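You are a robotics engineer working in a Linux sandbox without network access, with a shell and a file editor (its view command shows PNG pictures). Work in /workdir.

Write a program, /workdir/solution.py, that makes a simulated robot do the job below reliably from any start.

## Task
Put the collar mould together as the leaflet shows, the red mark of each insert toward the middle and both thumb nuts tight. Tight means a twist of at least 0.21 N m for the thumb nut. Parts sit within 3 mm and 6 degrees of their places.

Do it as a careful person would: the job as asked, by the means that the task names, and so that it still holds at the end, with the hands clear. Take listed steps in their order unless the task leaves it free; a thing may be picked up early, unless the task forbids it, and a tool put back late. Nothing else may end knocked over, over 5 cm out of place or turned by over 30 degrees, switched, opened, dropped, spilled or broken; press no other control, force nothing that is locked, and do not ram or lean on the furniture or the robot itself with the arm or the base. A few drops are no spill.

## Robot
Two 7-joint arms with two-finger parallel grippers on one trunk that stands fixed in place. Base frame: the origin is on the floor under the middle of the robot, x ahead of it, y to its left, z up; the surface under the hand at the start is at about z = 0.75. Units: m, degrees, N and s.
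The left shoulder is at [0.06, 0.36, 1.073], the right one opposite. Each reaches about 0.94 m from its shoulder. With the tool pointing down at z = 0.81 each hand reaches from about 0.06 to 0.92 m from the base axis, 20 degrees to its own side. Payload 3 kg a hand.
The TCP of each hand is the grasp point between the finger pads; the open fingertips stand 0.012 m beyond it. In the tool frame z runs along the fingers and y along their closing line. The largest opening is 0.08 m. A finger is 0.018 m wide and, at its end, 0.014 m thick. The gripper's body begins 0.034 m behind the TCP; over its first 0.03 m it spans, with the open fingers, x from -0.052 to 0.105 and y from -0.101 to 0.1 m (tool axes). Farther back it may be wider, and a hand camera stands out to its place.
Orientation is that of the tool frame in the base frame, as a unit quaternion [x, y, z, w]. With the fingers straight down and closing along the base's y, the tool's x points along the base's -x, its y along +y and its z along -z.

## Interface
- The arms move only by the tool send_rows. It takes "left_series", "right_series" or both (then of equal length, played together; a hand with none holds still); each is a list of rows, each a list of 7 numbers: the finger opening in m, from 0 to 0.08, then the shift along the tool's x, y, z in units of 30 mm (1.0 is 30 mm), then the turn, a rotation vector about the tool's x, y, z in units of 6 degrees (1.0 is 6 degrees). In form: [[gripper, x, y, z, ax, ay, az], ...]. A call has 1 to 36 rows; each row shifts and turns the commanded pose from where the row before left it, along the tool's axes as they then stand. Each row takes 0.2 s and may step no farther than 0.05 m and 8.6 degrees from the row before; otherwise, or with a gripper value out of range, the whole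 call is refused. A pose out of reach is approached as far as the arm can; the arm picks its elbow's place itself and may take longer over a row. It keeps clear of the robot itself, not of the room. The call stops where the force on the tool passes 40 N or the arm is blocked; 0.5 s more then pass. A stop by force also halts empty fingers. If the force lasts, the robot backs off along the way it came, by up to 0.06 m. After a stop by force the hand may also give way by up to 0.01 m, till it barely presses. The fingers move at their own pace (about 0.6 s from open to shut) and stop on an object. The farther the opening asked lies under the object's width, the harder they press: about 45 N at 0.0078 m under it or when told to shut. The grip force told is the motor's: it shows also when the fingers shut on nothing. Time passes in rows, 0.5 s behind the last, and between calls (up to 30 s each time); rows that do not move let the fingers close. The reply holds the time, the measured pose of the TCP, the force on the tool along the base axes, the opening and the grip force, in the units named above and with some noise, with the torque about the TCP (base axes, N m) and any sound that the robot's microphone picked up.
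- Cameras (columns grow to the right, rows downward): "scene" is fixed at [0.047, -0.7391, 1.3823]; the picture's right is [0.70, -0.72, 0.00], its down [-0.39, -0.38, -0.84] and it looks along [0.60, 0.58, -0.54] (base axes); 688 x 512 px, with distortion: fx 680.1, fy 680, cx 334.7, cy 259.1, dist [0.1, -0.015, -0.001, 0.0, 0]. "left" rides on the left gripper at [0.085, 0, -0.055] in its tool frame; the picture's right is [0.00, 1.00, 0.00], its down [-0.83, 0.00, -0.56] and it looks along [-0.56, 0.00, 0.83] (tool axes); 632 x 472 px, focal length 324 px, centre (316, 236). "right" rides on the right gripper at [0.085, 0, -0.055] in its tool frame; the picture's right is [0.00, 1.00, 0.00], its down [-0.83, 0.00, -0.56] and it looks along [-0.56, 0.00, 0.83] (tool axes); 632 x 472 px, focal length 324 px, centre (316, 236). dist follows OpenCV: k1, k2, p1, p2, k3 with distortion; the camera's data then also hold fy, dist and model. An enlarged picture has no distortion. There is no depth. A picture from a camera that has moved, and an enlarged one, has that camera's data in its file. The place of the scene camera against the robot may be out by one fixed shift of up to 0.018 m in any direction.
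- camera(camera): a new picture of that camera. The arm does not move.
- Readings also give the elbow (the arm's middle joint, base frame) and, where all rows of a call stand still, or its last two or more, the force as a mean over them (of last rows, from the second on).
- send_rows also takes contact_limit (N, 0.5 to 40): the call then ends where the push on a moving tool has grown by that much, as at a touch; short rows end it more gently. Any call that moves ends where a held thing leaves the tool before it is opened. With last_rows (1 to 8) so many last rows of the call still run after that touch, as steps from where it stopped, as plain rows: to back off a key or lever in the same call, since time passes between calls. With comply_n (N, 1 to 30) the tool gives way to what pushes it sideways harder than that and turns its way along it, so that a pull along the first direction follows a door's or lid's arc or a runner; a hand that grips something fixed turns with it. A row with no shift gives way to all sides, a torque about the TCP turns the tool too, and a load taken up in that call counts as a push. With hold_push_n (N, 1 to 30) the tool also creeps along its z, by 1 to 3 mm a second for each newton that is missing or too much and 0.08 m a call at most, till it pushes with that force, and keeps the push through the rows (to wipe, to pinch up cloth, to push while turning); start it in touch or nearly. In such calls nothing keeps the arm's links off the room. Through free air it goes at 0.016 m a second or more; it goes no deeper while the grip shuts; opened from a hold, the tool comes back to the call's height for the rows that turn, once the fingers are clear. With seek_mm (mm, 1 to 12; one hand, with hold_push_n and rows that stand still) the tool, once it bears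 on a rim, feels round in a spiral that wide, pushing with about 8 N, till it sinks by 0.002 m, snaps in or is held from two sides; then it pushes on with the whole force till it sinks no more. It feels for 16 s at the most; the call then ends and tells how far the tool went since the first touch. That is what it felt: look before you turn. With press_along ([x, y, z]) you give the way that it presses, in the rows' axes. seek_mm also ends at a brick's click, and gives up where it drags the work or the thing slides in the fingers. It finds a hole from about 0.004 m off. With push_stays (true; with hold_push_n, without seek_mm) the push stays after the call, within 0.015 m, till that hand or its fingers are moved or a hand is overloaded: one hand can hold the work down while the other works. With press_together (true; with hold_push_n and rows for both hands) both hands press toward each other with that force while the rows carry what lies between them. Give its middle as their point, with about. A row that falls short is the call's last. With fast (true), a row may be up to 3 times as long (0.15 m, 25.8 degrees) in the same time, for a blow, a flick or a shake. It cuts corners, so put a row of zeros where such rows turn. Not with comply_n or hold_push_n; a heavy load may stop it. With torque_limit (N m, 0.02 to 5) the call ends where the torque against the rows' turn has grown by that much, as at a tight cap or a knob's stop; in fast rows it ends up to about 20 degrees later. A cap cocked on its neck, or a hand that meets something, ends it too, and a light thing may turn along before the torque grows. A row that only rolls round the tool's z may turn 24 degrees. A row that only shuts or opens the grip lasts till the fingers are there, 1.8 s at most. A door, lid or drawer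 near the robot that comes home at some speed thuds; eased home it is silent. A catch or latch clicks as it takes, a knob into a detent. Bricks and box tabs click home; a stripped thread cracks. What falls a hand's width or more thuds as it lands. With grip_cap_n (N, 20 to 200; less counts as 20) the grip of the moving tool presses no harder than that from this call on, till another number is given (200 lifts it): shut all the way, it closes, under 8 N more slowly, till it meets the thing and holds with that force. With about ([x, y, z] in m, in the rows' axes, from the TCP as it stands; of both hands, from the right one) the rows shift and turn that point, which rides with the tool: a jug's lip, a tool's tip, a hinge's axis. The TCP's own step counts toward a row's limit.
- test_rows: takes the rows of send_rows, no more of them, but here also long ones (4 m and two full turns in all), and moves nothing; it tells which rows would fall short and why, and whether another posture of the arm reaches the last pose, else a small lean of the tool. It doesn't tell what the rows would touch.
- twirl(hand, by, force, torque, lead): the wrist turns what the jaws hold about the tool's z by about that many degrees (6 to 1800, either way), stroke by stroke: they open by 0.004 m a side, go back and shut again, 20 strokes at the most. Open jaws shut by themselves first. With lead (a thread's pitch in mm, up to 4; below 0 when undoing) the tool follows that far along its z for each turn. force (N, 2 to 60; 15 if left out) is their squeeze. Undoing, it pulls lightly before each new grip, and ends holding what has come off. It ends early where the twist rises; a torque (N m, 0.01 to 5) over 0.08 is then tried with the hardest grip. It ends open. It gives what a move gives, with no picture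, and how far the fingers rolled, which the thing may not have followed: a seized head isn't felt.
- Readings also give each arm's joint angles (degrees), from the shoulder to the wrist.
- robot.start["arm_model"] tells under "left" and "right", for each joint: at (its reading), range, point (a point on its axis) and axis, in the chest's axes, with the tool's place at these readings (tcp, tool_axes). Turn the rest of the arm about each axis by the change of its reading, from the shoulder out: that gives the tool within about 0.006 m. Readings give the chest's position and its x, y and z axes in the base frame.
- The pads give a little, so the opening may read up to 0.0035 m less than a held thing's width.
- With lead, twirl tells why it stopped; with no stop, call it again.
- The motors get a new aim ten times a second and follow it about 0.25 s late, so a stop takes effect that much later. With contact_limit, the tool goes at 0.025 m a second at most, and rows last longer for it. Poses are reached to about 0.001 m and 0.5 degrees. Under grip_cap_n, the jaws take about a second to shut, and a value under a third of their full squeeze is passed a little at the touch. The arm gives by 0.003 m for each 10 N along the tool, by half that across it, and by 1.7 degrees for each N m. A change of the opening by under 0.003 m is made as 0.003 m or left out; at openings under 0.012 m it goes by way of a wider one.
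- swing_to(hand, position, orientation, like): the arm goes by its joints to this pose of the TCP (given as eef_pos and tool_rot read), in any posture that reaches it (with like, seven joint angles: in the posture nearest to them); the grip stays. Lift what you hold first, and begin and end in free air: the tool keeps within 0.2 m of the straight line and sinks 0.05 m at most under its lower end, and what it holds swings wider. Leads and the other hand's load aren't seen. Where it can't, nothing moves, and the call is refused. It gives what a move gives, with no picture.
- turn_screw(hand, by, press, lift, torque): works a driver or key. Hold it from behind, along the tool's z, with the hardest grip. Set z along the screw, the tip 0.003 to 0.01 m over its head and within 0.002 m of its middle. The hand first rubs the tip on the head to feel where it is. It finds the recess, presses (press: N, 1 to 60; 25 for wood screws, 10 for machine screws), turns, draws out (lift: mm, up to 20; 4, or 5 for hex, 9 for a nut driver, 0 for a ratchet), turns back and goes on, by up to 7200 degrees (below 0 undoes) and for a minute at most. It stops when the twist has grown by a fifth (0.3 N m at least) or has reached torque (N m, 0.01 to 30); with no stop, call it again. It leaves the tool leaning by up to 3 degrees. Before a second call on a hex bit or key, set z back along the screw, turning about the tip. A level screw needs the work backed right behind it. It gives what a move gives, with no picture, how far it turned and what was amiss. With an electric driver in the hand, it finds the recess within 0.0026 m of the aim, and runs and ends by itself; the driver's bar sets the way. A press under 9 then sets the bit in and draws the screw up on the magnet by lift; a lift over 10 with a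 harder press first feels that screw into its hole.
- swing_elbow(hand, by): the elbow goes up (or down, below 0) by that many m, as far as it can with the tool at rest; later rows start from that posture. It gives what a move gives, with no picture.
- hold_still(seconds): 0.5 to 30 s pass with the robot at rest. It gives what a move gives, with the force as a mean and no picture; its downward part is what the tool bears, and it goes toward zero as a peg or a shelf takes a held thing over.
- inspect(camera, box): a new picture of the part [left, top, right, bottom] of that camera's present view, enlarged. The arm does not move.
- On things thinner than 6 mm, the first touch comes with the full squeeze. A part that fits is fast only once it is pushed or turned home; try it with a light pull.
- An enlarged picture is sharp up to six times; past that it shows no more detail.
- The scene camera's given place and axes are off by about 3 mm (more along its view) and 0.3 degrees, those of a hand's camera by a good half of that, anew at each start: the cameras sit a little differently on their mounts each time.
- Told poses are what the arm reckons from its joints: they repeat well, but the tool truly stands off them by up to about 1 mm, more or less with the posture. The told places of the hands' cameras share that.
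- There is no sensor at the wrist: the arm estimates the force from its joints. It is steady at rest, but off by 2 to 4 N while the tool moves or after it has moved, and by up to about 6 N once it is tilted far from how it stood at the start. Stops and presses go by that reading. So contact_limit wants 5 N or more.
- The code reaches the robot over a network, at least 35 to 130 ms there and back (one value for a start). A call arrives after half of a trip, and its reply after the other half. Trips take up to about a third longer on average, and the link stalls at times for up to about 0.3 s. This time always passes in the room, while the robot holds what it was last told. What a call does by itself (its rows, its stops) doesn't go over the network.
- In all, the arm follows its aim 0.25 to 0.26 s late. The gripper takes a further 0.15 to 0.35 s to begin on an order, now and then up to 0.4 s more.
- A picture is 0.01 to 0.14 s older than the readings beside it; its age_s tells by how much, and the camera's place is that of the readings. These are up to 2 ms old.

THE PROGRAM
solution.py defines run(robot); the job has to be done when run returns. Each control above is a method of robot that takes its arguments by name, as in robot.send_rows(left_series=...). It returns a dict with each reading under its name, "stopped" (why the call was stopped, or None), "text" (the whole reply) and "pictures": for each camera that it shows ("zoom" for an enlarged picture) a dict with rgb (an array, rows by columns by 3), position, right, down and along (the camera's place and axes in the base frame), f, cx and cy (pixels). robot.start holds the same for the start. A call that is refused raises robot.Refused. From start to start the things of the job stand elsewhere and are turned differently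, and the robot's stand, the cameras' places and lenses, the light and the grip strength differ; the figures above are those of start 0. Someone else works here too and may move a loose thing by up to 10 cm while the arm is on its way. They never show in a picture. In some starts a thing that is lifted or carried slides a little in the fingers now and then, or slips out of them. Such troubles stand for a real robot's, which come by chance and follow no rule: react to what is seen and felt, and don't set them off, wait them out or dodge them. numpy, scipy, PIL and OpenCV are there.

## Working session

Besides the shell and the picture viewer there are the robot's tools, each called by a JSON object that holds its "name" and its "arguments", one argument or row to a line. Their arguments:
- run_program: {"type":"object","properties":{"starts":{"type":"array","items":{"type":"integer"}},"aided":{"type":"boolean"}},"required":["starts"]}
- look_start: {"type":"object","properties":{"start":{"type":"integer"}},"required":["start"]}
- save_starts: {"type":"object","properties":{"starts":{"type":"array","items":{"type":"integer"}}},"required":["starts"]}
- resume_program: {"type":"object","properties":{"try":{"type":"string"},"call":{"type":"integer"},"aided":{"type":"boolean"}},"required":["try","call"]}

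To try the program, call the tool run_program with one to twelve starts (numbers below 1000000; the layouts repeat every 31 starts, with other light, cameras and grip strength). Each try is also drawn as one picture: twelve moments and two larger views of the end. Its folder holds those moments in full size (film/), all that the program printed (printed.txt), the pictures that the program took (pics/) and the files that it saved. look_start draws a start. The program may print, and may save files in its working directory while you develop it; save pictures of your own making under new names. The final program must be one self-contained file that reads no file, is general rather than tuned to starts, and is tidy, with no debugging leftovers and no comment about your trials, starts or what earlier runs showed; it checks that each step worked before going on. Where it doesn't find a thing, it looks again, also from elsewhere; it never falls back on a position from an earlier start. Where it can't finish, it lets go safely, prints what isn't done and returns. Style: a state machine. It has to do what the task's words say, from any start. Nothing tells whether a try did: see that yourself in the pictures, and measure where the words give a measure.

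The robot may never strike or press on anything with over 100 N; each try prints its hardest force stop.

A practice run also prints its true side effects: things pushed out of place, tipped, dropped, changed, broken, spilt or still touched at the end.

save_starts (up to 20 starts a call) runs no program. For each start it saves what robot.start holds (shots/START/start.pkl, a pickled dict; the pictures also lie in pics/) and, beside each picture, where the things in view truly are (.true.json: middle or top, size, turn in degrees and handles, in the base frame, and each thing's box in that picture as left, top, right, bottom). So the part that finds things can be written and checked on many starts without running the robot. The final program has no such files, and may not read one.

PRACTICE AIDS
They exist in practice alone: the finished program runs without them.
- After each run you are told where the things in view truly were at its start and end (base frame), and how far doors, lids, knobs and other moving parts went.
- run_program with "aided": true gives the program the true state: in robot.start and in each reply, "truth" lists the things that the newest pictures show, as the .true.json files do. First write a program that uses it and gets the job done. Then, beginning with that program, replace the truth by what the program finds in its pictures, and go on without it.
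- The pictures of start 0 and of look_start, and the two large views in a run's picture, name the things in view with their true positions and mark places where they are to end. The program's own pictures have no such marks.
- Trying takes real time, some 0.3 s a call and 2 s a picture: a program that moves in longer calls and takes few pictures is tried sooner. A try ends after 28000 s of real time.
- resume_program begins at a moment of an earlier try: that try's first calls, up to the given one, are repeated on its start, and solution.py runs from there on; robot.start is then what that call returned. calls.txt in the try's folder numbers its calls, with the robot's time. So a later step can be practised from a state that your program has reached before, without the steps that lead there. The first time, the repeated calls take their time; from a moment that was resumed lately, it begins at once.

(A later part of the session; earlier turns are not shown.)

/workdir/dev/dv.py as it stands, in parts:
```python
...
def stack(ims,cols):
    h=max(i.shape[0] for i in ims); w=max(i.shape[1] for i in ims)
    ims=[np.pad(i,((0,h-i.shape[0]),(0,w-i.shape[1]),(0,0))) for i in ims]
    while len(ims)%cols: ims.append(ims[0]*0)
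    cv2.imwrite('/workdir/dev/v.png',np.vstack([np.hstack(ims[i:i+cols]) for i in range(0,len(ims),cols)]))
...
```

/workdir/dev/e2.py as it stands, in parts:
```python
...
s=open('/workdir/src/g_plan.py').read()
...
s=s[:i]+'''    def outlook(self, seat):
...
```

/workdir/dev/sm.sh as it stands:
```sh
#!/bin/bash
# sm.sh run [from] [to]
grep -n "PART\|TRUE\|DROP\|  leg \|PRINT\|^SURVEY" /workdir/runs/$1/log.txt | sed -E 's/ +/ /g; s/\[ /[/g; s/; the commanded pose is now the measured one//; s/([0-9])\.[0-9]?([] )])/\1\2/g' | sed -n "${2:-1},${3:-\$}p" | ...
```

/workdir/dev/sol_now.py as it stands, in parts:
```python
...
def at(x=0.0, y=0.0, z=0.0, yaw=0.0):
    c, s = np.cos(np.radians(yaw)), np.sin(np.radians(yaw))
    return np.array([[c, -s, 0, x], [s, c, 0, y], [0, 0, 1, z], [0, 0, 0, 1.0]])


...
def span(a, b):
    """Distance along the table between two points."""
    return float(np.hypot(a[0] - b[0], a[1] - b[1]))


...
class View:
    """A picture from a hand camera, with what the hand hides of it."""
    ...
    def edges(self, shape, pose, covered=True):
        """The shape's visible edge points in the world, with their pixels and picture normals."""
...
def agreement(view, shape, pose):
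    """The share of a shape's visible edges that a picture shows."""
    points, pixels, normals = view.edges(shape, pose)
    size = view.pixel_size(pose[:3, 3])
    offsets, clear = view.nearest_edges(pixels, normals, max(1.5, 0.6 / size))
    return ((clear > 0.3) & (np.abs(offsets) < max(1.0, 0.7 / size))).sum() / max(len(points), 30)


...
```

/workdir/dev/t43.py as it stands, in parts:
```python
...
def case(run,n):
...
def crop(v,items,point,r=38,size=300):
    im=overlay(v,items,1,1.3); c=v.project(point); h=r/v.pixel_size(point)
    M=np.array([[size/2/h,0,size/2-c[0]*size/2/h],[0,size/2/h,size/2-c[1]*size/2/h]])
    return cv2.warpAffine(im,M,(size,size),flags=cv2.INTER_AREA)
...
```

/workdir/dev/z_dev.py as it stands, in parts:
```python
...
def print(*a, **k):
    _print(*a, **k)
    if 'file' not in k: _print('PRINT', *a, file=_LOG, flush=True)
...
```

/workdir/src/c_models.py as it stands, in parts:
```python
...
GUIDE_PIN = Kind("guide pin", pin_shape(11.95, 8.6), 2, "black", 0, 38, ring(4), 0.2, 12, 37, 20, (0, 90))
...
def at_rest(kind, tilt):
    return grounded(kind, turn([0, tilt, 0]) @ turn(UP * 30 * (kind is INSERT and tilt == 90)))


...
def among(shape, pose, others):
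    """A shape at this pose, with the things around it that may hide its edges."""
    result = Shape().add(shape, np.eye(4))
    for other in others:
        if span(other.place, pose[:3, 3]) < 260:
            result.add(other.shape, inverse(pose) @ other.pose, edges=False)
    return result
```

{"name": "run_program", "arguments": {
  "starts": [232,228,211,212,213,214,215,216,217,218,219,220],
  "aided": true
}}

```text
start 232: the program ran to its end; ended at 827 s after 625 calls; force stops 0; side effects: none; picture: runs/047_start232/film.png
truly, at the start (base frame, m): mould base middle [0.599, 0.031, 0.785], turned 6.0 degrees; cavity insert middle [0.689, 0.14, 0.763], turned -96.0 degrees; core pin middle [0.492, -0.099, 0.774], turned -76.0 degrees; guide pin middle [0.719, -0.072, 0.77], turned 113.0 degrees; cavity insert middle [0.687, 0.328, 0.763], turned 91.0 degrees; core pin middle [0.502, -0.137, 0.774], turned -76.0 degrees; guide pin middle [0.689, -0.143, 0.77], turned 3.0 degrees; cover plate middle [0.575, 0.253, 0.756], turned -95.0 degrees; sprue bush middle [0.662, -0.061, 0.761], turned -136.0 degrees; thumb nut middle [0.734, -0.229, 0.759], turned 106.0 degrees; thumb nut middle [0.635, -0.26, 0.759], turned 170.0 degrees; pin block middle [0.513, -0.181, 0.758], turned -76.0 degrees; leaflet middle [0.854, 0.054, 0.883], turned -93.0 degrees
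truly, at the end (base frame, m): mould base middle [0.599, 0.031, 0.785], turned 6.0 degrees; cavity insert middle [0.635, 0.035, 0.779], turned -174.0 degrees; core pin middle [0.564, 0.027, 0.786], turned -79.0 degrees; guide pin middle [0.673, 0.038, 0.786], turned 109.0 degrees; cavity insert middle [0.564, 0.027, 0.779], turned 6.0 degrees; core pin middle [0.635, 0.035, 0.786], turned -69.0 degrees; guide pin middle [0.525, 0.023, 0.786], turned -16.0 degrees; cover plate middle [0.599, 0.031, 0.798], turned -174.0 degrees; sprue bush middle [0.599, 0.031, 0.804], turned -140.0 degrees; thumb nut middle [0.502, 0.021, 0.82], turned 112.0 degrees; thumb nut middle [0.697, 0.04, 0.82], turned 173.0 degrees; pin block middle [0.513, -0.181, 0.758], turned -76.0 degrees
the cavity insert is in its place
DROP cavity insert mid
carry: slip
the cavity insert is not where it was
the cavity insert is in its place
DROP core pin mid
lower: slip
the core pin is in its place
DROP guide pin mid
carry: slip
the guide pin is in its place
DROP guide pin mid
lower: slip
the cover plate is not where it was
the cover plate is in its place
DROP sprue bush mid
lower: slip
the thumb nut is in its place
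DROP thumb nut mid
lower: slip
the mould is together and both nuts are tight
t=827

start 228: the program ran to its end; ended at 1842 s after 1188 calls; force stops 0; side effects: none; picture: runs/047_start228/film.png
truly, at the start (base frame, m): mould base middle [0.808, 0.057, 0.785], turned -74.0 degrees; cavity insert middle [0.843, 0.239, 0.763], turned 49.0 degrees; core pin middle [0.674, -0.158, 0.774], turned -51.0 degrees; guide pin middle [0.836, -0.142, 0.77], turned -77.0 degrees; cavity insert middle [0.781, 0.481, 0.763], turned 15.0 degrees; core pin middle [0.699, -0.189, 0.774], turned -51.0 degrees; guide pin middle [0.652, 0.053, 0.77], turned -26.0 degrees; cover plate middle [0.677, 0.411, 0.756], turned -94.0 degrees; sprue bush middle [0.645, 0.008, 0.761], turned -83.0 degrees; thumb nut middle [0.868, -0.324, 0.759], turned 122.0 degrees; thumb nut middle [0.84, -0.415, 0.759], turned 120.0 degrees; pin block middle [0.727, -0.224, 0.758], turned -51.0 degrees
truly, at the end (base frame, m): mould base middle [0.777, 0.035, 0.785], turned -92.0 degrees; cavity insert middle [0.778, 0.071, 0.779], turned -92.0 degrees; core pin middle [0.775, 0.0, 0.786], turned -62.0 degrees; guide pin middle [0.774, -0.039, 0.786], turned -5.0 degrees; cavity insert middle [0.775, 0.0, 0.779], turned 88.0 degrees; core pin middle [0.778, 0.071, 0.786], turned 58.0 degrees; guide pin middle [0.915, 0.07, 0.77], turned -31.0 degrees; cover plate middle [0.677, 0.411, 0.756], turned -94.0 degrees; sprue bush middle [0.629, -0.004, 0.762], turned -55.0 degrees; thumb nut middle [0.868, -0.324, 0.759], turned 122.0 degrees; thumb nut middle [0.84, -0.415, 0.759], turned 120.0 degrees; pin block middle [0.727, -0.224, 0.758], turned -51.0 degrees
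the cavity insert is in its place
the cavity insert is in its place
the core pin is in its place
DROP core pin mid
carry: slip
grasp: the fingers do not get around the core pin
the guide pin is not where it was
lower: the core pin does not go down
lower: the left hand fell short
lower: the right hand fell short
carry: the right hand fell short
the core pin is in its place
the guide pin is in its place
no guide pin is found where a hand can take it
no guide pin is found where a hand can take it
no guide pin is found where a hand can take it
no guide pin is found where a hand can take it
not done: placing a guide pin, placing a cover plate, placing a sprue bush, placing a thumb nut, placing a thumb nut, tightening a thumb nut, tightening a thumb nut
t=1842

start 211: the program ran to its end; ended at 524 s after 455 calls; force stops 0; side effects: none; picture: runs/047_start211/film.png
truly, at the start (base frame, m): mould base middle [0.734, 0.105, 0.785], turned 83.0 degrees; cavity insert middle [0.734, 0.31, 0.763], turned 155.0 degrees; core pin middle [0.623, 0.014, 0.774], turned -91.0 degrees; guide pin middle [0.7, -0.14, 0.77], turned 66.0 degrees; cavity insert middle [0.722, 0.43, 0.763], turned -179.0 degrees; core pin middle [0.622, -0.025, 0.774], turned -91.0 degrees; guide pin middle [0.684, -0.048, 0.77], turned 110.0 degrees; cover plate middle [0.635, 0.375, 0.756], turned 86.0 degrees; sprue bush middle [0.747, -0.059, 0.761], turned -35.0 degrees; thumb nut middle [0.563, 0.136, 0.759], turned -50.0 degrees; thumb nut middle [0.531, -0.119, 0.759], turned -56.0 degrees; pin block middle [0.621, -0.07, 0.758], turned -91.0 degrees
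truly, at the end (base frame, m): mould base middle [0.734, 0.105, 0.785], turned 83.0 degrees; core pin middle [0.729, 0.069, 0.786], turned -82.0 degrees; guide pin middle [0.743, 0.178, 0.786], turned 149.0 degrees; cavity insert middle [0.738, 0.141, 0.779], turned -97.0 degrees; core pin middle [0.739, 0.141, 0.786], turned -82.0 degrees; guide pin middle [0.725, 0.032, 0.786], turned 103.0 degrees; cover plate middle [0.734, 0.105, 0.798], turned 83.0 degrees; sprue bush middle [0.734, 0.105, 0.804], turned 21.0 degrees; thumb nut middle [0.721, 0.008, 0.82], turned -58.0 degrees; thumb nut middle [0.746, 0.203, 0.82], turned -101.0 degrees; pin block middle [0.621, -0.07, 0.758], turned -91.0 degrees
the cavity insert is in its place
the cavity insert is in its place
the core pin is in its place
the core pin is in its place
the guide pin is in its place
the guide pin is in its place
DROP cover plate mid
carry: slip
the cover plate is in its place
aim: the sprue bush has slipped from the fingers
the sprue bush is in its place
the thumb nut is in its place
DROP thumb nut mid
carry: slip
the thumb nut is not where it was
the thumb nut is in its place
the mould is together and both nuts are tight
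t=524

start 212: the program ran to its end; ended at 2356 s after 1561 calls; force stops 0; side effects: none; picture: runs/047_start212/film.png
truly, at the start (base frame, m): mould base middle [0.522, -0.032, 0.785], turned -95.0 degrees; cavity insert middle [0.407, -0.022, 0.763], turned -5.0 degrees; core pin middle [0.487, -0.244, 0.774], turned -89.0 degrees; guide pin middle [0.557, -0.196, 0.77], turned 5.0 degrees; cavity insert middle [0.489, 0.328, 0.763], turned 45.0 degrees; core pin middle [0.487, -0.284, 0.774], turned -89.0 degrees; guide pin middle [0.328, -0.24, 0.77], turned 24.0 degrees; cover plate middle [0.354, 0.274, 0.756], turned -87.0 degrees; sprue bush middle [0.427, -0.161, 0.761], turned 34.0 degrees; thumb nut middle [0.365, -0.183, 0.759], turned -148.0 degrees; thumb nut middle [0.569, -0.363, 0.759], turned -157.0 degrees; pin block middle [0.488, -0.329, 0.758], turned -89.0 degrees; leaflet middle [0.715, 0.031, 0.883], turned -89.0 degrees
truly, at the end (base frame, m): mould base middle [0.484, -0.021, 0.785], turned -95.0 degrees; cavity insert middle [0.487, 0.015, 0.779], turned -95.0 degrees; core pin middle [0.48, -0.057, 0.786], turned -95.0 degrees; guide pin middle [0.557, -0.196, 0.77], turned 5.0 degrees; cavity insert middle [0.48, -0.057, 0.779], turned 85.0 degrees; core pin middle [0.48, -0.186, 0.77], turned -86.0 degrees; guide pin middle [0.328, -0.24, 0.77], turned 24.0 degrees; cover plate middle [0.354, 0.274, 0.756], turned -87.0 degrees; sprue bush middle [0.427, -0.161, 0.761], turned 34.0 degrees; thumb nut middle [0.365, -0.183, 0.759], turned -148.0 degrees; thumb nut middle [0.569, -0.363, 0.759], turned -157.0 degrees; pin block middle [0.487, -0.328, 0.758], turned -89.0 degrees; leaflet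 middle [0.715, 0.031, 0.883], turned -89.0 degrees
the cavity insert is in its place
the cavity insert is in its place
the core pin is in its place
DROP core pin mid
carry: slip
no core pin is found where a hand can take it
grasp: the fingers did not take the core pin
no core pin is found where a hand can take it
not done: placing a core pin, placing a guide pin, placing a guide pin, placing a cover plate, placing a sprue bush, placing a thumb nut, placing a thumb nut, tightening a thumb nut, tightening a thumb nut
t=2356

start 213: the program ran to its end; ended at 455 s after 368 calls; force stops 0; side effects: none; picture: runs/047_start213/film.png
truly, at the start (base frame, m): mould base middle [0.651, 0.109, 0.785], turned 163.0 degrees; cavity insert middle [0.745, 0.26, 0.763], turned 87.0 degrees; core pin middle [0.716, -0.02, 0.774], turned -77.0 degrees; guide pin middle [0.643, -0.179, 0.77], turned 134.0 degrees; cavity insert middle [0.763, 0.369, 0.763], turned -51.0 degrees; core pin middle [0.725, -0.058, 0.774], turned -77.0 degrees; guide pin middle [0.647, -0.005, 0.77], turned -64.0 degrees; cover plate middle [0.571, 0.324, 0.756], turned 87.0 degrees; sprue bush middle [0.529, -0.035, 0.761], turned 69.0 degrees; thumb nut middle [0.574, -0.118, 0.759], turned -102.0 degrees; thumb nut middle [0.803, -0.254, 0.759], turned -46.0 degrees; pin block middle [0.735, -0.102, 0.758], turned -77.0 degrees
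truly, at the end (base frame, m): mould base middle [0.651, 0.109, 0.785], turned 163.0 degrees; cavity insert middle [0.617, 0.12, 0.779], turned -17.0 degrees; core pin middle [0.686, 0.099, 0.787], turned -82.0 degrees; guide pin middle [0.581, 0.131, 0.787], turned 132.0 degrees; cavity insert middle [0.686, 0.099, 0.779], turned 163.0 degrees; core pin middle [0.617, 0.12, 0.786], turned -77.0 degrees; guide pin middle [0.722, 0.088, 0.786], turned -73.0 degrees; cover plate middle [0.652, 0.11, 0.798], turned 163.0 degrees; sprue bush middle [0.652, 0.11, 0.804], turned 66.0 degrees; thumb nut middle [0.745, 0.081, 0.82], turned -103.0 degrees; thumb nut middle [0.558, 0.138, 0.82], turned -48.0 degrees; pin block middle [0.735, -0.102, 0.758], turned -77.0 degrees
the cavity insert is in its place
carry: the left hand did not get through: stopped in row 3 (left hand): the held thing left the tool; the commanded pose is now the measured one
the cavity insert is in its place
DROP core pin mid
lower: slip
the core pin is in its place
DROP guide pin mid
lower: slip
the guide pin is in its place
the cover plate is in its place
the sprue bush is in its place
the thumb nut is in its place
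the thumb nut is in its place
the mould is together and both nuts are tight
t=455

start 214: the program ran to its end; ended at 334 s after 303 calls; force stops 0; side effects: none; picture: runs/047_start214/film.png
truly, at the start (base frame, m): mould base middle [0.685, 0.042, 0.785], turned -94.0 degrees; cavity insert middle [0.576, -0.037, 0.763], turned 155.0 degrees; core pin middle [0.656, -0.204, 0.774], turned -94.0 degrees; guide pin middle [0.821, -0.274, 0.77], turned -2.0 degrees; cavity insert middle [0.777, 0.321, 0.763], turned -78.0 degrees; core pin middle [0.654, -0.243, 0.774], turned -94.0 degrees; guide pin middle [0.725, -0.155, 0.77], turned 80.0 degrees; cover plate middle [0.532, 0.175, 0.756], turned 93.0 degrees; sprue bush middle [0.838, -0.349, 0.761], turned -121.0 degrees; thumb nut middle [0.644, -0.136, 0.759], turned 164.0 degrees; thumb nut middle [0.574, -0.173, 0.759], turned -94.0 degrees; pin block middle [0.651, -0.288, 0.758], turned -94.0 degrees
truly, at the end (base frame, m): mould base middle [0.685, 0.042, 0.785], turned -94.0 degrees; core pin middle [0.682, 0.006, 0.786], turned -94.0 degrees; guide pin middle [0.69, 0.116, 0.786], turned 9.0 degrees; core pin middle [0.688, 0.078, 0.786], turned -94.0 degrees; guide pin middle [0.694, -0.033, 0.786], turned 86.0 degrees; cover plate middle [0.685, 0.042, 0.798], turned 86.0 degrees; sprue bush middle [0.686, 0.042, 0.804], turned -125.0 degrees; thumb nut middle [0.678, -0.056, 0.82], turned 160.0 degrees; thumb nut middle [0.692, 0.139, 0.82], turned -96.0 degrees; pin block middle [0.651, -0.288, 0.758], turned -94.0 degrees
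the cavity insert is in its place
the cavity insert is in its place
the core pin is in its place
the core pin is in its place
DROP guide pin mid
lower: slip
the guide pin is in its place
the cover plate is in its place
the sprue bush is in its place
the thumb nut is in its place
the thumb nut is in its place
the mould is together and both nuts are tight
t=334

start 215: the program ran to its end; ended at 2233 s after 1458 calls; force stops 1, the hardest at 40 N; side effects: none; picture: runs/047_start215/film.png
truly, at the start (base frame, m): mould base middle [0.7, -0.005, 0.785], turned -1.0 degrees; cavity insert middle [0.702, 0.106, 0.763], turned -11.0 degrees; core pin middle [0.8, -0.188, 0.774], turned -90.0 degrees; guide pin middle [0.685, -0.197, 0.77], turned -131.0 degrees; cavity insert middle [0.691, 0.221, 0.763], turned 174.0 degrees; core pin middle [0.8, -0.227, 0.774], turned -90.0 degrees; guide pin middle [0.573, -0.149, 0.77], turned -168.0 degrees; cover plate middle [0.701, 0.349, 0.756], turned -166.0 degrees; sprue bush middle [0.609, -0.212, 0.761], turned -6.0 degrees; thumb nut middle [0.784, -0.133, 0.759], turned 66.0 degrees; thumb nut middle [0.722, -0.121, 0.759], turned -1.0 degrees; pin block middle [0.801, -0.272, 0.758], turned -90.0 degrees
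truly, at the end (base frame, m): 
the cavity insert is in its place
DROP cavity insert aim
lower: slip
DROP core pin end
carry: slip
the core pin is in its place
DROP core pin mid
carry: slip
the core pin is in its place
DROP guide pin end
carry: slip
the guide pin is in its place
DROP guide pin mid
carry: slip
no guide pin is found where a hand can take it
the guide pin is in its place
DROP cover plate aim
lower: slip
not done: placing a cover plate, placing a sprue bush, placing a thumb nut, placing a thumb nut, tightening a thumb nut, tightening a thumb nut
t=2233

start 216: the program ran to its end; ended at 539 s after 442 calls; force stops 0; side effects: none; picture: runs/047_start216/film.png
truly, at the start (base frame, m): mould base middle [0.561, -0.052, 0.785], turned -77.0 degrees; cavity insert middle [0.618, 0.166, 0.763], turned -70.0 degrees; core pin middle [0.656, -0.275, 0.774], turned -108.0 degrees; guide pin middle [0.772, -0.33, 0.77], turned 89.0 degrees; cavity insert middle [0.863, 0.26, 0.763], turned 28.0 degrees; core pin middle [0.644, -0.313, 0.774], turned -108.0 degrees; guide pin middle [0.556, -0.215, 0.77], turned 53.0 degrees; cover plate middle [0.529, 0.244, 0.756], turned -82.0 degrees; sprue bush middle [0.52, -0.383, 0.761], turned 91.0 degrees; thumb nut middle [0.675, -0.022, 0.759], turned -19.0 degrees; thumb nut middle [0.523, -0.328, 0.759], turned 125.0 degrees; pin block middle [0.63, -0.355, 0.758], turned -108.0 degrees; leaflet middle [0.837, -0.029, 0.883], turned -94.0 degrees
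truly, at the end (base frame, m): mould base middle [0.561, -0.052, 0.785], turned -77.0 degrees; core pin middle [0.57, -0.086, 0.787], turned -107.0 degrees; guide pin middle [0.544, 0.021, 0.786], turned 87.0 degrees; core pin middle [0.553, -0.016, 0.786], turned -107.0 degrees; guide pin middle [0.578, -0.124, 0.787], turned 33.0 degrees; cover plate middle [0.561, -0.051, 0.798], turned -77.0 degrees; sprue bush middle [0.561, -0.051, 0.804], turned 92.0 degrees; thumb nut middle [0.539, 0.044, 0.82], turned -20.0 degrees; thumb nut middle [0.583, -0.147, 0.82], turned 123.0 degrees; pin block middle [0.629, -0.356, 0.758], turned -108.0 degrees
DROP cavity insert mid
carry: slip
the cavity insert is in its place
DROP cavity insert mid
carry: slip
the cavity insert is in its place
the core pin is in its place
the core pin is in its place
DROP guide pin end
lower: slip
the guide pin is in its place
the cover plate is in its place
DROP sprue bush end
lower: slip
the thumb nut is in its place
the thumb nut is in its place
the mould is together and both nuts are tight
t=539

start 217: the program ran to its end; ended at 788 s after 597 calls; force stops 0; side effects: none; picture: runs/047_start217/film.png
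truly, at the start (base frame, m): mould base middle [0.618, -0.021, 0.785], turned -171.0 degrees; cavity insert middle [0.708, 0.147, 0.763], turned -9.0 degrees; core pin middle [0.574, -0.21, 0.774], turned -67.0 degrees; guide pin middle [0.652, -0.431, 0.77], turned 163.0 degrees; cavity insert middle [0.631, 0.192, 0.763], turned 97.0 degrees; core pin middle [0.59, -0.246, 0.774], turned -67.0 degrees; guide pin middle [0.73, -0.332, 0.77], turned 75.0 degrees; cover plate middle [0.522, 0.239, 0.756], turned -98.0 degrees; sprue bush middle [0.617, -0.54, 0.761], turned -39.0 degrees; thumb nut middle [0.493, -0.287, 0.759], turned 87.0 degrees; thumb nut middle [0.603, -0.449, 0.759], turned -137.0 degrees; pin block middle [0.607, -0.288, 0.758], turned -67.0 degrees
truly, at the end (base frame, m): mould base middle [0.61, -0.02, 0.785], turned -171.0 degrees; cavity insert middle [0.574, -0.025, 0.779], turned 9.0 degrees; core pin middle [0.574, -0.026, 0.786], turned -66.0 degrees; guide pin middle [0.683, -0.009, 0.786], turned 72.0 degrees; cavity insert middle [0.645, -0.015, 0.779], turned -171.0 degrees; core pin middle [0.645, -0.015, 0.786], turned -56.0 degrees; guide pin middle [0.536, -0.032, 0.787], turned 68.0 degrees; cover plate middle [0.61, -0.02, 0.798], turned -171.0 degrees; sprue bush middle [0.61, -0.021, 0.804], turned -30.0 degrees; thumb nut middle [0.513, -0.035, 0.82], turned 97.0 degrees; thumb nut middle [0.707, -0.005, 0.82], turned -130.0 degrees; pin block middle [0.607, -0.288, 0.758], turned -67.0 degrees; leaflet middle [0.865, -0.107, 0.883], turned -91.0 degrees
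DROP cavity insert aim
lower: slip
the cavity insert is in its place
the cavity insert is in its place
the core pin is in its place
the core pin is in its place
carry: the right hand did not get through: stopped in row 4 (right hand): the held thing left the tool; the commanded pose is now the measured one
the guide pin is in its place
DROP guide pin mid
carry: slip
the guide pin is in its place
the cover plate is in its place
the sprue bush is in its place
DROP thumb nut mid
carry: slip
the thumb nut is in its place
the thumb nut is in its place
the mould is together and both nuts are tight
t=788

start 218: the program ran to its end; ended at 1003 s after 738 calls; force stops 0; side effects: none; picture: runs/047_start218/film.png
truly, at the start (base frame, m): mould base middle [0.757, -0.129, 0.785], turned -24.0 degrees; cavity insert middle [0.893, 0.178, 0.763], turned 28.0 degrees; core pin middle [0.725, -0.272, 0.774], turned -88.0 degrees; guide pin middle [0.666, -0.25, 0.77], turned 82.0 degrees; cavity insert middle [0.914, 0.303, 0.763], turned 92.0 degrees; core pin middle [0.726, -0.311, 0.774], turned -88.0 degrees; guide pin middle [0.86, -0.286, 0.77], turned 148.0 degrees; cover plate middle [0.7, 0.228, 0.756], turned -111.0 degrees; sprue bush middle [0.812, -0.27, 0.761], turned 1.0 degrees; thumb nut middle [0.651, -0.325, 0.759], turned 162.0 degrees; thumb nut middle [0.856, -0.391, 0.759], turned 17.0 degrees; pin block middle [0.727, -0.356, 0.758], turned -88.0 degrees
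truly, at the end (base frame, m): mould base middle [0.731, -0.018, 0.785], turned -67.0 degrees; cavity insert middle [0.717, 0.015, 0.779], turned -67.0 degrees; core pin middle [0.716, 0.015, 0.786], turned 42.0 degrees; guide pin middle [0.701, 0.05, 0.786], turned -31.0 degrees; cavity insert middle [0.745, -0.051, 0.779], turned 113.0 degrees; core pin middle [0.745, -0.051, 0.786], turned -82.0 degrees; guide pin middle [0.76, -0.086, 0.786], turned -114.0 degrees; cover plate middle [0.731, -0.019, 0.798], turned -66.0 degrees; sprue bush middle [0.732, -0.019, 0.804], turned 15.0 degrees; thumb nut middle [0.77, -0.108, 0.82], turned 170.0 degrees; thumb nut middle [0.692, 0.072, 0.82], turned 18.0 degrees; pin block middle [0.727, -0.356, 0.758], turned -88.0 degrees
carry: the left hand did not get through: stopped in row 3 (left hand): the held thing left the tool; the commanded pose is now the measured one
DROP cavity insert end
carry: slip
the cavity insert is in its place
the cavity insert is in its place
DROP core pin end
carry: slip
the core pin is in its place
the core pin is in its place
carry: the right hand did not get through: stopped in row 4 (right hand): the held thing left the tool; the commanded pose is now the measured one
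the guide pin is in its place
the guide pin is in its place
the cover plate is in its place
DROP sprue bush aim
lower: slip
the thumb nut is in its place
carry: the right hand did not get through: stopped in row 4 (right hand): the held thing left the tool; the commanded pose is now the measured one
the thumb nut is in its place
the mould is together and both nuts are tight
t=1003

start 219: the program ran to its end; ended at 497 s after 428 calls; force stops 0; side effects: none; picture: runs/047_start219/film.png
truly, at the start (base frame, m): mould base middle [0.694, -0.025, 0.785], turned -82.0 degrees; cavity insert middle [0.557, 0.062, 0.763], turned -110.0 degrees; core pin middle [0.741, -0.191, 0.774], turned -91.0 degrees; guide pin middle [0.671, -0.332, 0.77], turned 153.0 degrees; cavity insert middle [0.845, 0.257, 0.763], turned 34.0 degrees; core pin middle [0.74, -0.23, 0.774], turned -91.0 degrees; guide pin middle [0.537, 0.002, 0.77], turned -120.0 degrees; cover plate middle [0.583, 0.24, 0.756], turned -97.0 degrees; sprue bush middle [0.559, -0.164, 0.761], turned 164.0 degrees; thumb nut middle [0.61, -0.337, 0.759], turned -155.0 degrees; thumb nut middle [0.66, -0.43, 0.759], turned -117.0 degrees; pin block middle [0.739, -0.275, 0.758], turned -91.0 degrees
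truly, at the end (base frame, m): mould base middle [0.694, -0.025, 0.785], turned -82.0 degrees; core pin middle [0.689, 0.01, 0.786], turned -83.0 degrees; guide pin middle [0.684, 0.048, 0.786], turned 159.0 degrees; core pin middle [0.699, -0.061, 0.786], turned -50.0 degrees; guide pin middle [0.704, -0.099, 0.786], turned -113.0 degrees; cover plate middle [0.694, -0.025, 0.798], turned -83.0 degrees; sprue bush middle [0.694, -0.025, 0.804], turned 171.0 degrees; thumb nut middle [0.681, 0.072, 0.82], turned 36.0 degrees; thumb nut middle [0.707, -0.123, 0.82], turned -112.0 degrees; pin block middle [0.739, -0.277, 0.758], turned -91.0 degrees
the cavity insert is in its place
the cavity insert is in its place
the core pin is in its place
the core pin is in its place
the guide pin is in its place
the guide pin is in its place
the cover plate is in its place
the sprue bush is in its place
DROP thumb nut mid
carry: slip
the thumb nut is in its place
the thumb nut is in its place
the mould is together and both nuts are tight
t=497

start 220: the program ran to its end; ended at 2053 s after 1499 calls; force stops 0; side effects: none; picture: runs/047_start220/film.png
truly, at the start (base frame, m): mould base middle [0.672, -0.081, 0.785], turned -90.0 degrees; cavity insert middle [0.561, -0.081, 0.763], turned -19.0 degrees; core pin middle [0.685, -0.272, 0.774], turned -90.0 degrees; guide pin middle [0.741, -0.415, 0.77], turned 92.0 degrees; cavity insert middle [0.697, 0.126, 0.763], turned -121.0 degrees; core pin middle [0.685, -0.311, 0.774], turned -90.0 degrees; guide pin middle [0.827, -0.366, 0.77], turned 14.0 degrees; cover plate middle [0.773, 0.293, 0.756], turned 26.0 degrees; sprue bush middle [0.763, -0.181, 0.761], turned 80.0 degrees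; thumb nut middle [0.604, -0.24, 0.759], turned -23.0 degrees; thumb nut middle [0.537, -0.378, 0.759], turned -35.0 degrees; leaflet middle [0.913, -0.086, 0.883], turned -92.0 degrees; pin block middle [0.685, -0.356, 0.758], turned -90.0 degrees
truly, at the end (base frame, m): mould base middle [0.66, -0.094, 0.785], turned -90.0 degrees; core pin middle [0.66, -0.13, 0.787], turned -89.0 degrees; guide pin middle [0.659, -0.02, 0.787], turned -151.0 degrees; core pin middle [0.66, -0.058, 0.787], turned 66.0 degrees; guide pin middle [0.661, -0.168, 0.786], turned 30.0 degrees; cover plate middle [0.659, -0.095, 0.798], turned 90.0 degrees; sprue bush middle [0.659, -0.095, 0.804], turned 116.0 degrees; thumb nut middle [0.659, 0.004, 0.82], turned -21.0 degrees; thumb nut middle [0.661, -0.192, 0.82], turned -41.0 degrees; pin block middle [0.685, -0.356, 0.758], turned -90.0 degrees
the cavity insert is in its place
the cavity insert is in its place
the core pin is in its place
DROP core pin mid
carry: slip
the core pin is in its place
DROP guide pin mid
carry: slip
the guide pin is in its place
DROP guide pin end
carry: slip
the guide pin is in its place
DROP cover plate aim
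lower: slip
the cover plate is in its place
grasp: the fingers do not get around the sprue bush
grasp: the fingers do not get around the sprue bush
grasp: the fingers do not get around the sprue bush
no sprue bush is found where a hand can take it
grasp: the fingers do not get around the sprue bush
DROP sprue bush end
carry: slip
the sprue bush is in its place
the thumb nut is in its place
the thumb nut is in its place
the mould is together and both nuts are tight
t=2053
```

```bash
cd /workdir; dev/sm.sh 047_start228 | cut -c1-170 | sed -n '8,75p'
```

```text
123: leg core pin right cost 0 grasp (675 -157 44 y68 t0) goal (747 -18 16 y136 t0) seat
157:PRINT the core pin is in its place
159: leg core pin right cost 1 grasp (698 -188 44 y53 t10) goal (726 51 16 y136 t0) seat
172:DROP core pin mid tool in base [36 -0 106]
173:PRINT carry: slip
178:SURVEY t=178 call 135
195: TRUE guide pin [836 -142 20] in base [-180 -48 20 ] tilt 0
196: TRUE guide pin [648 67 6] in base [73 71 6 ] tilt 90
197: TRUE core pin [747 -17 36] in base [-35 1 36 ] tilt 0
198: TRUE core pin [649 22 4] in base [30 83 4 ] tilt 90
213: PART case 0 guide pin tilt 90 bearing 105 at [648 66 6 ] in base [74 71 6 ] truth off [-0 0 0 ] tilt 90
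221: PART case 1 core pin None at [709 69 34] in base [58 12 34] truth off [-60 -47 -30] tilt 90
230: PART case 2 core pin tilt 92 bearing -75 at [646 66 6] in base [74 72 6] truth off [2 -44 -2] tilt 90
233: leg core pin left cost 8 grasp (639 65 13 y14 t0) goal (668 182 4 y-150 t90) table
242:PRINT grasp: the fingers do not get around the core pin
244:SURVEY t=293 call 207
262: TRUE core pin [747 -17 36] in base [-34 1 36 ] tilt 0
263: TRUE core pin [649 22 4] in base [30 83 4 ] tilt 90
278: PART case 3 core pin tilt 92 bearing -76 at [648 67 8] in base [74 71 8] truth off [0 -45 -4] tilt 90
283: leg guide pin right cost 5 grasp (644 77 37 y15 t0) goal (665 -48 0 y-0 t0) table
289:PRINT the guide pin is not where it was
297: PART case 4 guide pin tilt 90 bearing -76 at [648 67 5] in base [74 71 5] truth off [0 -0 0] tilt 90
302: leg mould base left cost 0 grasp (709 110 46 y-73 t0) goal (779 42 0 y86 t0) table
318:SURVEY t=428 call 282
336: TRUE guide pin [836 -142 20] in base [-174 -65 20 ] tilt 0
337: TRUE guide pin [648 67 6] in base [27 130 6 ] tilt 90
338: TRUE core pin [775 0 36] in base [-34 1 36 ] tilt 0
339: TRUE core pin [649 22 4] in base [-17 128 4 ] tilt 90
353: PART case 5 guide pin tilt 90 bearing -75 at [648 66 5] in base [27 130 5] truth off [-0 0 0] tilt 90
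362: PART case 6 core pin tilt 89 bearing -76 at [649 67 6] in base [27 129 6] truth off [-0 -45 -2] tilt 90
365: leg core pin left cost 5 grasp (649 67 13 y-75 t0) goal (800 452 4 y-90 t90) table
394: PART case 7 core pin tilt 85 bearing -92 at [800 432 5] in base [397 -8 5] truth off [-25 -432 30] tilt 0
397: leg core pin left cost 0 grasp (799 416 15 y-92 t44) goal (778 71 23 y-17 t0) seat
585:PRINT lower: the core pin does not go down
596:PRINT lower: the left hand fell short
602:SURVEY t=802 call 475
621: TRUE guide pin [836 -142 20] in base [-174 -64 20 ] tilt 0
622: TRUE guide pin [806 433 6] in base [398 -14 6 ] tilt 90
623: TRUE core pin [775 0 36] in base [-35 1 36 ] tilt 0
624: TRUE core pin [649 22 4] in base [-17 127 4 ] tilt 90
640: PART case 8 guide pin tilt 88 bearing 91 at [806 433 6 ] in base [399 -15 6 ] truth off [-0 -0 -0 ] tilt 90
648: PART case 9 core pin tilt 85 bearing -94 at [805 432 4] in base [399 -14 4] truth off [-30 -432 31] tilt 0
651: leg core pin left cost 6 grasp (805 432 13 y-93 t0) goal (662 102 4 y-30 t90) table
679: PART case 10 core pin tilt 90 bearing 150 at [679 93 6] in base [55 99 6] truth off [-30 -71 -2] tilt 90
684: leg core pin right cost 0 grasp (666 101 15 y150 t44) goal (778 70 23 y-17 t0) seat
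720:PRINT lower: the right hand fell short
725:PRINT carry: the right hand fell short
731:SURVEY t=979 call 606
748: TRUE guide pin [836 -142 20] in base [-174 -64 20 ] tilt 0
749: TRUE guide pin [915 70 20] in base [40 -136 20 ] tilt 150
750: TRUE core pin [775 0 36] in base [-34 1 36 ] tilt 0
751: TRUE core pin [649 22 4] in base [-17 127 4 ] tilt 90
767: PART case 11 guide pin None at [806 433 6 ] in base [399 -15 6 ] truth off [108 -363 14 ] tilt 150
774: PART case 12 guide pin tilt 31 bearing 3 at [914 70 20] in base [39 -135 20] truth off [0 -0 -0] tilt 150
783: PART case 13 core pin None at [680 93 4] in base [55 99 4] truth off [-31 -71 -0] tilt 90
792: PART case 14 core pin None at [768 94 34] in base [59 11 34] truth off [7 -94 1] tilt 0
800: PART case 15 core pin None at [784 91 46] in base [57 -4 46] truth off [-9 -91 -10] tilt 0
808: PART case 16 core pin None at [773 61 46] in base [26 5 46] truth off [2 -61 -10] tilt 0
816: PART case 17 core pin None at [792 65 47] in base [31 -13 47] truth off [-17 -65 -11] tilt 0
825: PART case 18 core pin tilt 90 bearing 124 at [648 21 4] in base [-17 128 4] truth off [0 0 -0] tilt 90
828: leg core pin left cost 6 grasp (641 33 13 y-56 t0) goal (770 291 4 y90 t90) table
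856: PART case 19 core pin tilt 90 bearing -90 at [770 312 4] in base [277 16 4] truth off [-0 -0 -0] tilt 90
859: leg core pin left cost 0 grasp (770 297 15 y-89 t44) goal (778 71 23 y-16 t0) seat
898:PRINT the core pin is in its place
902: leg guide pin right cost 2 grasp (834 -142 37 y0 t10) goal (774 -39 16 y73 t0) seat
936:PRINT the guide pin is in its place
939:PRINT no guide pin is found where a hand can take it
940:SURVEY t=1270 call 846
```

```bash
cd /workdir && dev/sm.sh 047_start212 | cut -c1-170 | sed -n '8,200p' | awk '/PART/ && /None/ {n++; next} {if(n) print "   ("n" None)"; n=0; print}' | head -60
```

```text
130: leg core pin right cost 0 grasp (486 -283 44 y60 t0) goal (525 4 16 y100 t0) seat
144:DROP core pin mid tool in base [-90 38 93]
145:PRINT carry: slip
150:SURVEY t=134 call 114
167: TRUE core pin [519 -68 36] in base [-35 -1 36 ] tilt 0
168: TRUE core pin [480 -186 20] in base [-155 28 20 ] tilt 0
   (37 None)
491:PRINT no core pin is found where a hand can take it
492:SURVEY t=832 call 600
520: TRUE core pin [519 -68 36] in base [-35 -1 36 ] tilt 0
521: TRUE core pin [480 -186 20] in base [-156 28 20 ] tilt 0
   (7 None)
596: PART case 44 core pin tilt 89 bearing 0 at [489 -227 2] in base [-197 16 2] truth off [-9 41 17] tilt 0
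599: leg core pin right cost 7 grasp (489 -220 13 y90 t0) goal (333 -17 4 y30 t90) table
608:PRINT grasp: the fingers did not take the core pin
612:SURVEY t=1080 call 752
641: TRUE core pin [519 -68 36] in base [-35 -1 36 ] tilt 0
642: TRUE core pin [480 -186 20] in base [-156 28 20 ] tilt 0
   (37 None)
974:PRINT no core pin is found where a hand can take it
975:SURVEY t=1842 call 1263
1003: TRUE core pin [519 -68 36] in base [-35 -0 36 ] tilt 0
1004: TRUE core pin [480 -186 20] in base [-156 28 20 ] tilt 0
   (14 None)
1137: PART case 96 core pin tilt 91 bearing -89 at [619 -130 20] in base [-89 -104 20] truth off [-100 62 15] tilt 0
1140: leg mould base right cost 0 grasp (522 -32 46 y85 t0) goal (477 -17 0 y85 t0) table
1157:SURVEY t=2222 call 1504
1186: TRUE core pin [480 -57 36] in base [-35 -0 36 ] tilt 0
1187: TRUE core pin [480 -186 20] in base [-164 -12 20] tilt 0
1203: PART case 97 core pin tilt 68 bearing 103 at [619 -155 9] in base [-122 -147 9] truth off [-139 -30 10] tilt 0
1209:PRINT not done: placing a core pin, placing a guide pin, placing a guide pin, placing a cover plate, placing a sprue bush, placing a thumb nut, p
```

```bash
cd /workdir && for r in 215 220; do echo == $r; dev/sm.sh 047_start$r | cut -c1-150 | sed -n '6,400p' | awk '/PART/ && /None/ {n++; next} /is in its place/ {next} /TRUE/ && (/tilt 0$/) {next} {if(n) print "   ("n" None)"; n=0; print}' | tail -62; done
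```

```text
== 215
106: leg cavity insert left cost 0 grasp (690 221 28 y-5 t0) goal (726 67 16 y-155 t0) seat
127:DROP cavity insert aim tool in base [36 -0 82]
128:PRINT lower: slip
133:SURVEY t=143 call 104
164: leg core pin right cost 0 grasp (800 -227 44 y45 t0) goal (659 36 16 y99 t0) seat
178:DROP core pin end tool in base [-37 0 96 ]
179:PRINT carry: slip
184:SURVEY t=209 call 148
202: TRUE core pin [746 -56 5] in base [3 -120 5 ] tilt 90
   (1 None)
236: PART case 1 core pin tilt 87 bearing 44 at [746 -55 3] in base [4 -119 3] truth off [-0 -1 1] tilt 90
239: leg core pin right cost 0 grasp (800 -188 44 y60 t0) goal (660 36 16 y99 t0) seat
274: leg core pin right cost 5 grasp (746 -55 13 y43 t0) goal (562 -250 4 y0 t90) table
301: PART case 2 core pin tilt 90 bearing -179 at [583 -247 5] in base [-224 -226 5] truth off [0 0 -0] tilt 90
306: leg core pin left cost 0 grasp (568 -247 15 y-179 t44) goal (725 67 23 y-80 t0) seat
323:DROP core pin mid tool in base [-168 -161 101]
324:PRINT carry: slip
329:SURVEY t=400 call 280
348: TRUE core pin [632 -180 5] in base [-151 -185 5 ] tilt 90
366: PART case 3 core pin tilt 94 bearing 55 at [631 -178 5] in base [-152 -183 5] truth off [0 -1 -0] tilt 90
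369: leg core pin right cost 5 grasp (631 -178 13 y54 t0) goal (633 170 4 y-180 t90) table
397: PART case 4 core pin tilt 91 bearing -0 at [613 165 4] in base [-24 135 4] truth off [0 -0 0] tilt 90
403: leg core pin left cost 1 grasp (598 165 15 y179 t50) goal (725 67 23 y-80 t0) seat
452: leg guide pin right cost 0 grasp (686 -196 37 y30 t0) goal (625 20 16 y-5 t0) seat
466:DROP guide pin end tool in base [-73 -0 117]
467:PRINT carry: slip
472:SURVEY t=586 call 404
489: TRUE guide pin [654 -63 6] in base [-82 -88 6 ] tilt 90
514: PART case 5 guide pin tilt 91 bearing 145 at [654 -62 5] in base [-83 -88 5] truth off [-0 -0 0] tilt 90
519: leg guide pin right cost 0 grasp (573 -148 37 y30 t0) goal (625 21 16 y-5 t0) seat
551: leg guide pin right cost 8 grasp (654 -62 14 y144 t12) goal (632 -347 6 y60 t90) table
584: PART case 6 guide pin tilt 90 bearing -120 at [643 -329 6] in base [-204 -326 6] truth off [-0 -0 -0] tilt 90
587: leg guide pin right cost 2 grasp (650 -316 15 y60 t50) goal (760 83 23 y69 t0) seat
600:DROP guide pin mid tool in base [-52 -149 118]
601:PRINT carry: slip
606:SURVEY t=766 call 526
623: TRUE guide pin [726 2 6] in base [10 -59 6] tilt 90
   (34 None)
928:PRINT no guide pin is found where a hand can take it
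929:SURVEY t=1438 call 982
957: TRUE guide pin [726 2 6] in base [9 -59 6 ] tilt 90
   (17 None)
1120: PART case 58 guide pin tilt 90 bearing 37 at [725 2 5] in base [9 -59 5] truth off [0 -0 0] tilt 90
1125: leg mould base left cost 0 grasp (692 52 46 y-155 t0) goal (692 142 0 y24 t0) table
1142:SURVEY t=1916 call 1266
1171: TRUE guide pin [726 2 6] in base [-22 -134 6 ] tilt 90
1188: PART case 59 guide pin tilt 89 bearing 37 at [726 2 5] in base [-22 -134 5] truth off [-0 -0 0] tilt 90
1193: leg guide pin right cost 7 grasp (726 2 13 y36 t0) goal (597 -10 6 y90 t90) table
1220: PART case 60 guide pin tilt 90 bearing 90 at [598 9 6] in base [-135 -74 6] truth off [-0 -0 -0] tilt 90
1225: leg guide pin left cost 2 grasp (598 -5 15 y-90 t44) goal (758 164 23 y-35 t0) seat
1269: leg cover plate left cost 0 grasp (700 348 15 y14 t0) goal (690 134 42 y24 t0) seat
1292:DROP cover plate aim tool in base [-0 65 68]
1293:PRINT lower: slip
1298:SURVEY t=2154 call 1406
1321: leg mould base right cost 0 grasp (601 92 46 y24 t0) goal (659 -28 0 y64 t0) table
1336:SURVEY t=2206 call 1439
1352: leg cover plate left cost 1 grasp (658 204 15 y-155 t0) goal (677 44 42 y51 t0) seat
1355:PRINT not done: placing a cover plate, placing a sprue bush, placing a thumb nut, placing a thumb nut, tightening a thumb nut, tightening a thumb
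== 220
476: PART case 6 guide pin tilt 90 bearing 85 at [613 -44 4] in base [37 59 4] truth off [-1 2 1] tilt 90
479: leg guide pin right cost 9 grasp (606 -43 13 y175 t0) goal (549 195 6 y-30 t90) table
512: PART case 7 guide pin tilt 86 bearing 151 at [563 179 4] in base [260 107 4] truth off [-1 1 1] tilt 90
517: leg guide pin left cost 0 grasp (576 171 15 y-28 t44) goal (672 -6 23 y-89 t0) seat
556: leg cover plate left cost 0 grasp (773 292 15 y-153 t0) goal (672 -81 42 y90 t0) seat
581:DROP cover plate aim tool in base [-0 65 68]
582:PRINT lower: slip
587:SURVEY t=686 call 506
604: TRUE sprue bush [786 -186 12] in base [-103 -113 12 ] tilt 90
   (4 None)
648: leg mould base right cost 0 grasp (672 -81 46 y90 t0) goal (732 -111 0 y90 t0) table
663:SURVEY t=804 call 594
680: TRUE sprue bush [801 -149 12] in base [-42 -74 12 ] tilt 90
   (1 None)
697: PART case 13 sprue bush tilt 88 bearing -20 at [801 -150 11] in base [-44 -74 11] truth off [-0 1 0] tilt 90
700: leg cover plate right cost 0 grasp (591 -83 15 y88 t0) goal (726 -106 42 y90 t0) seat
736: leg mould base right cost 0 grasp (726 -107 46 y90 t0) goal (651 -92 0 y90 t0) table
751:SURVEY t=918 call 678
769: TRUE sprue bush [801 -149 12] in base [-53 -142 12 ] tilt 90
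785: PART case 14 sprue bush tilt 90 bearing -21 at [800 -150 11] in base [-55 -140 11] truth off [0 1 0] tilt 90
788: leg sprue bush right cost 9 grasp (800 -150 18 y159 t29) goal (572 -425 12 y120 t90) table
800:PRINT grasp: the fingers do not get around the sprue bush
802:SURVEY t=992 call 730
822: TRUE sprue bush [802 -147 12] in base [-51 -142 12 ] tilt 90
838: PART case 15 sprue bush tilt 89 bearing -20 at [801 -148 11] in base [-52 -141 11] truth off [0 1 0] tilt 90
841: leg sprue bush right cost 15 grasp (801 -148 21 y159 t29) goal (572 -425 12 y120 t90) table
853:PRINT grasp: the fingers do not get around the sprue bush
855:SURVEY t=1072 call 785
875: TRUE sprue bush [802 -147 12] in base [-51 -142 12 ] tilt 90
891: PART case 16 sprue bush tilt 90 bearing -20 at [801 -149 11] in base [-53 -141 11] truth off [0 2 0] tilt 90
894: leg sprue bush right cost 21 grasp (801 -149 19 y159 t29) goal (591 -320 12 y150 t90) table
907:PRINT grasp: the fingers do not get around the sprue bush
909:SURVEY t=1158 call 840
929: TRUE sprue bush [802 -147 12] in base [-51 -142 12 ] tilt 90
945: PART case 17 sprue bush tilt 88 bearing -20 at [801 -148 11] in base [-52 -141 11] truth off [0 1 0] tilt 90
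948: leg sprue bush right cost 10 grasp (801 -148 36 y-0 t0) goal (756 -164 12 y-20 t90) table
959:SURVEY t=1244 call 893
977: TRUE sprue bush [797 -147 11] in base [-51 -138 11] tilt 64
   (20 None)
1150:PRINT no sprue bush is found where a hand can take it
1151:SURVEY t=1559 call 1162
1179: TRUE sprue bush [797 -147 11] in base [-51 -137 11 ] tilt 64
1194: PART case 38 sprue bush tilt 65 bearing -17 at [796 -149 11] in base [-53 -136 11] truth off [0 2 -0] tilt 64
1197: leg sprue bush right cost 9 grasp (801 -150 16 y162 t29) goal (575 139 6 y150 t67) table
1208:PRINT grasp: the fingers do not get around the sprue bush
1210:SURVEY t=1674 call 1226
1241: TRUE sprue bush [797 -147 11] in base [-51 -137 11 ] tilt 64
1256: PART case 39 sprue bush tilt 63 bearing -18 at [797 -148 9] in base [-52 -137 9] truth off [-0 1 1] tilt 64
1259: leg sprue bush right cost 15 grasp (802 -150 19 y162 t29) goal (546 -426 6 y-60 t67) table
1289: PART case 40 sprue bush tilt 64 bearing -93 at [538 -436 10] in base [-340 122 10] truth off [0 0 0] tilt 64
1292: leg sprue bush right cost 0 grasp (537 -451 16 y-92 t50) goal (659 -96 42 y90 t0) seat
1307:DROP sprue bush end tool in base [-276 106 94]
1308:PRINT carry: slip
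1313:SURVEY t=1841 call 1334
1341: TRUE sprue bush [600 -414 12] in base [-317 60 12 ] tilt 90
1357: PART case 41 sprue bush tilt 90 bearing -161 at [598 -415 12 ] in base [-319 61 12 ] truth off [1 1 0 ] tilt 90
1360: leg sprue bush right cost 5 grasp (584 -420 15 y19 t29) goal (565 -334 0 y-30 t9) table
1395: PART case 42 sprue bush tilt 1 bearing 0 at [562 -332 11] in base [-235 97 11] truth off [0 1 -0] tilt 0
1398: leg sprue bush right cost 0 grasp (562 -332 25 y60 t0) goal (659 -96 42 y0 t0) seat
1432: leg thumb nut right cost 0 grasp (529 -381 19 y45 t0) goal (660 -194 63 y0 t0) seat
1466: leg thumb nut right cost 2 grasp (602 -242 19 y60 t10) goal (659 2 63 y0 t0) seat
1503:PRINT the mould is together and both nuts are tight
```

```bash
cd /workdir/dev && python - <<'E'
from t43 import *
run='047_start215'; ims=[]
tp=np.array([726,2,6.])
for n in range(7,59):
    V,kind,point,O,res,T=case(run,n)
    if span(point,tp)<30:
        print(n,point.round(),[ (v.eye-tp).round() for v in V[1:3]], res is not None)
        P=at(726,2,0,37)@at_rest(GUIDE_PIN,90)
        print('   ',[round(agreement(v,among(kind.shape,P,O),P),2) for v in V],[len(v.edges(among(kind.shape,P,O),P)[0]) for v in V])
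        ims+=[crop(V[k],[],tp,45,250) for k in (1,2)]
S=pickle.load(open('/workdir/runs/047_start212/sh.pkl','rb'))
idx=[i for i,s in enumerate(S) if s[0]=='survey' and i>10][:6]; print(idx)
ims=ims[:12]
while len(ims)%6: ims.append(ims[0]*0)
ims+=[crop(View(*S[i][1:5]),[],np.array([480,-186,20.]),70,250) for i in idx]
stack(ims,6)
E
sed -n 606,640p ../runs/047_start215/log.txt | grep leads | cut -c1-1500
```

```text
7 [727.   2.   6.] [array([-93.,  -1., 139.]), array([-48.,  81., 139.])] False
    [np.float64(0.71), np.float64(0.78), np.float64(0.79), np.float64(0.79)] [93, 93, 33, 33]
27 [715.   1.  25.] [array([-105.,   -1.,  157.]), array([-58.,  81., 157.])] False
    [np.float64(0.67), np.float64(0.81), np.float64(0.72), np.float64(0.75)] [91, 91, 40, 40]
41 [727.   3.   6.] [array([-81., -48., 138.]), array([-48.,  82., 139.])] False
    [np.float64(0.77), np.float64(0.85), np.float64(0.76), np.float64(0.76)] [115, 115, 33, 33]
58 [715.   2.  25.] [array([-59., -84., 161.]), array([-107.,   -0.,  161.])] True
    [np.float64(0.67), np.float64(0.84), np.float64(0.81), np.float64(0.67)] [115, 115, 91, 91]
[28, 29, 30, 31, 32, 33]
  leads [('guid', array([759.9,  82.3,  36.5]), True), ('guid', array([726.8,   1.8,   6. ]), False), ('guid', array([ 721.8, -117. ,    6. ]), False), ('guid', array([ 707.5, -105.6,    6. ]), False), ('guid', array([691.8,  68. ,  36. ]), False), ('guid', array([ 790.5, -173.2,   23. ]), False), ('guid', array([544.2, 450.5,   6. ]), False), ('guid', array([ 784.2, -125.8,    6. ]), False), ('guid', array([633. ,  35.5,  36. ]), False), ('guid', array([638. ,  45.5,  48. ]), False), ('guid', array([738. ,  79.2,  48. ]), False), ('guid', array([ 904.2, -269.5,   60. ]), False), ('guid', array([644.2,  60.5,  36. ]), False), ('guid', array([610.5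,  23. ,  36. ]), False), ('guid', array([666.8,  45.5,  48. ]), False), ('guid', array([623. ,  29.2,  60. ]), False), ('guid', array([ 793. , -365.8,   23. ]), False), ('guid', array([880.5, -25.8,  23. ]), False), ('guid', array([ 880.5, -255.8,   23. ]), False), ('guid', array([728.,  73.,  60.]), False), ('guid', array([665.2, -21.4,  25. ]), False), ('guid', array([715.2,   1.5,  25. ]), False), ('guid', array([615.2, -44.2,  25. ]), False), ('guid', array([ 904.2, -105.8,   60. ]), False), ('guid', array([765.3,  24.3,  25. ]), False), ('guid', array([642.4,  28.7,  40. ]), False), ('guid', array([692.4,  51.5,  40. ]), False), ('guid', array([592.3,   5.8,  40. ]), False), ('guid', array([815.3,  47.2,  25. ]), False), ('guid', array([619.5,  78.7,  25. ]), False), ('guid', array([669.5, 101.6,  25. ]), False), ('guid', array
```

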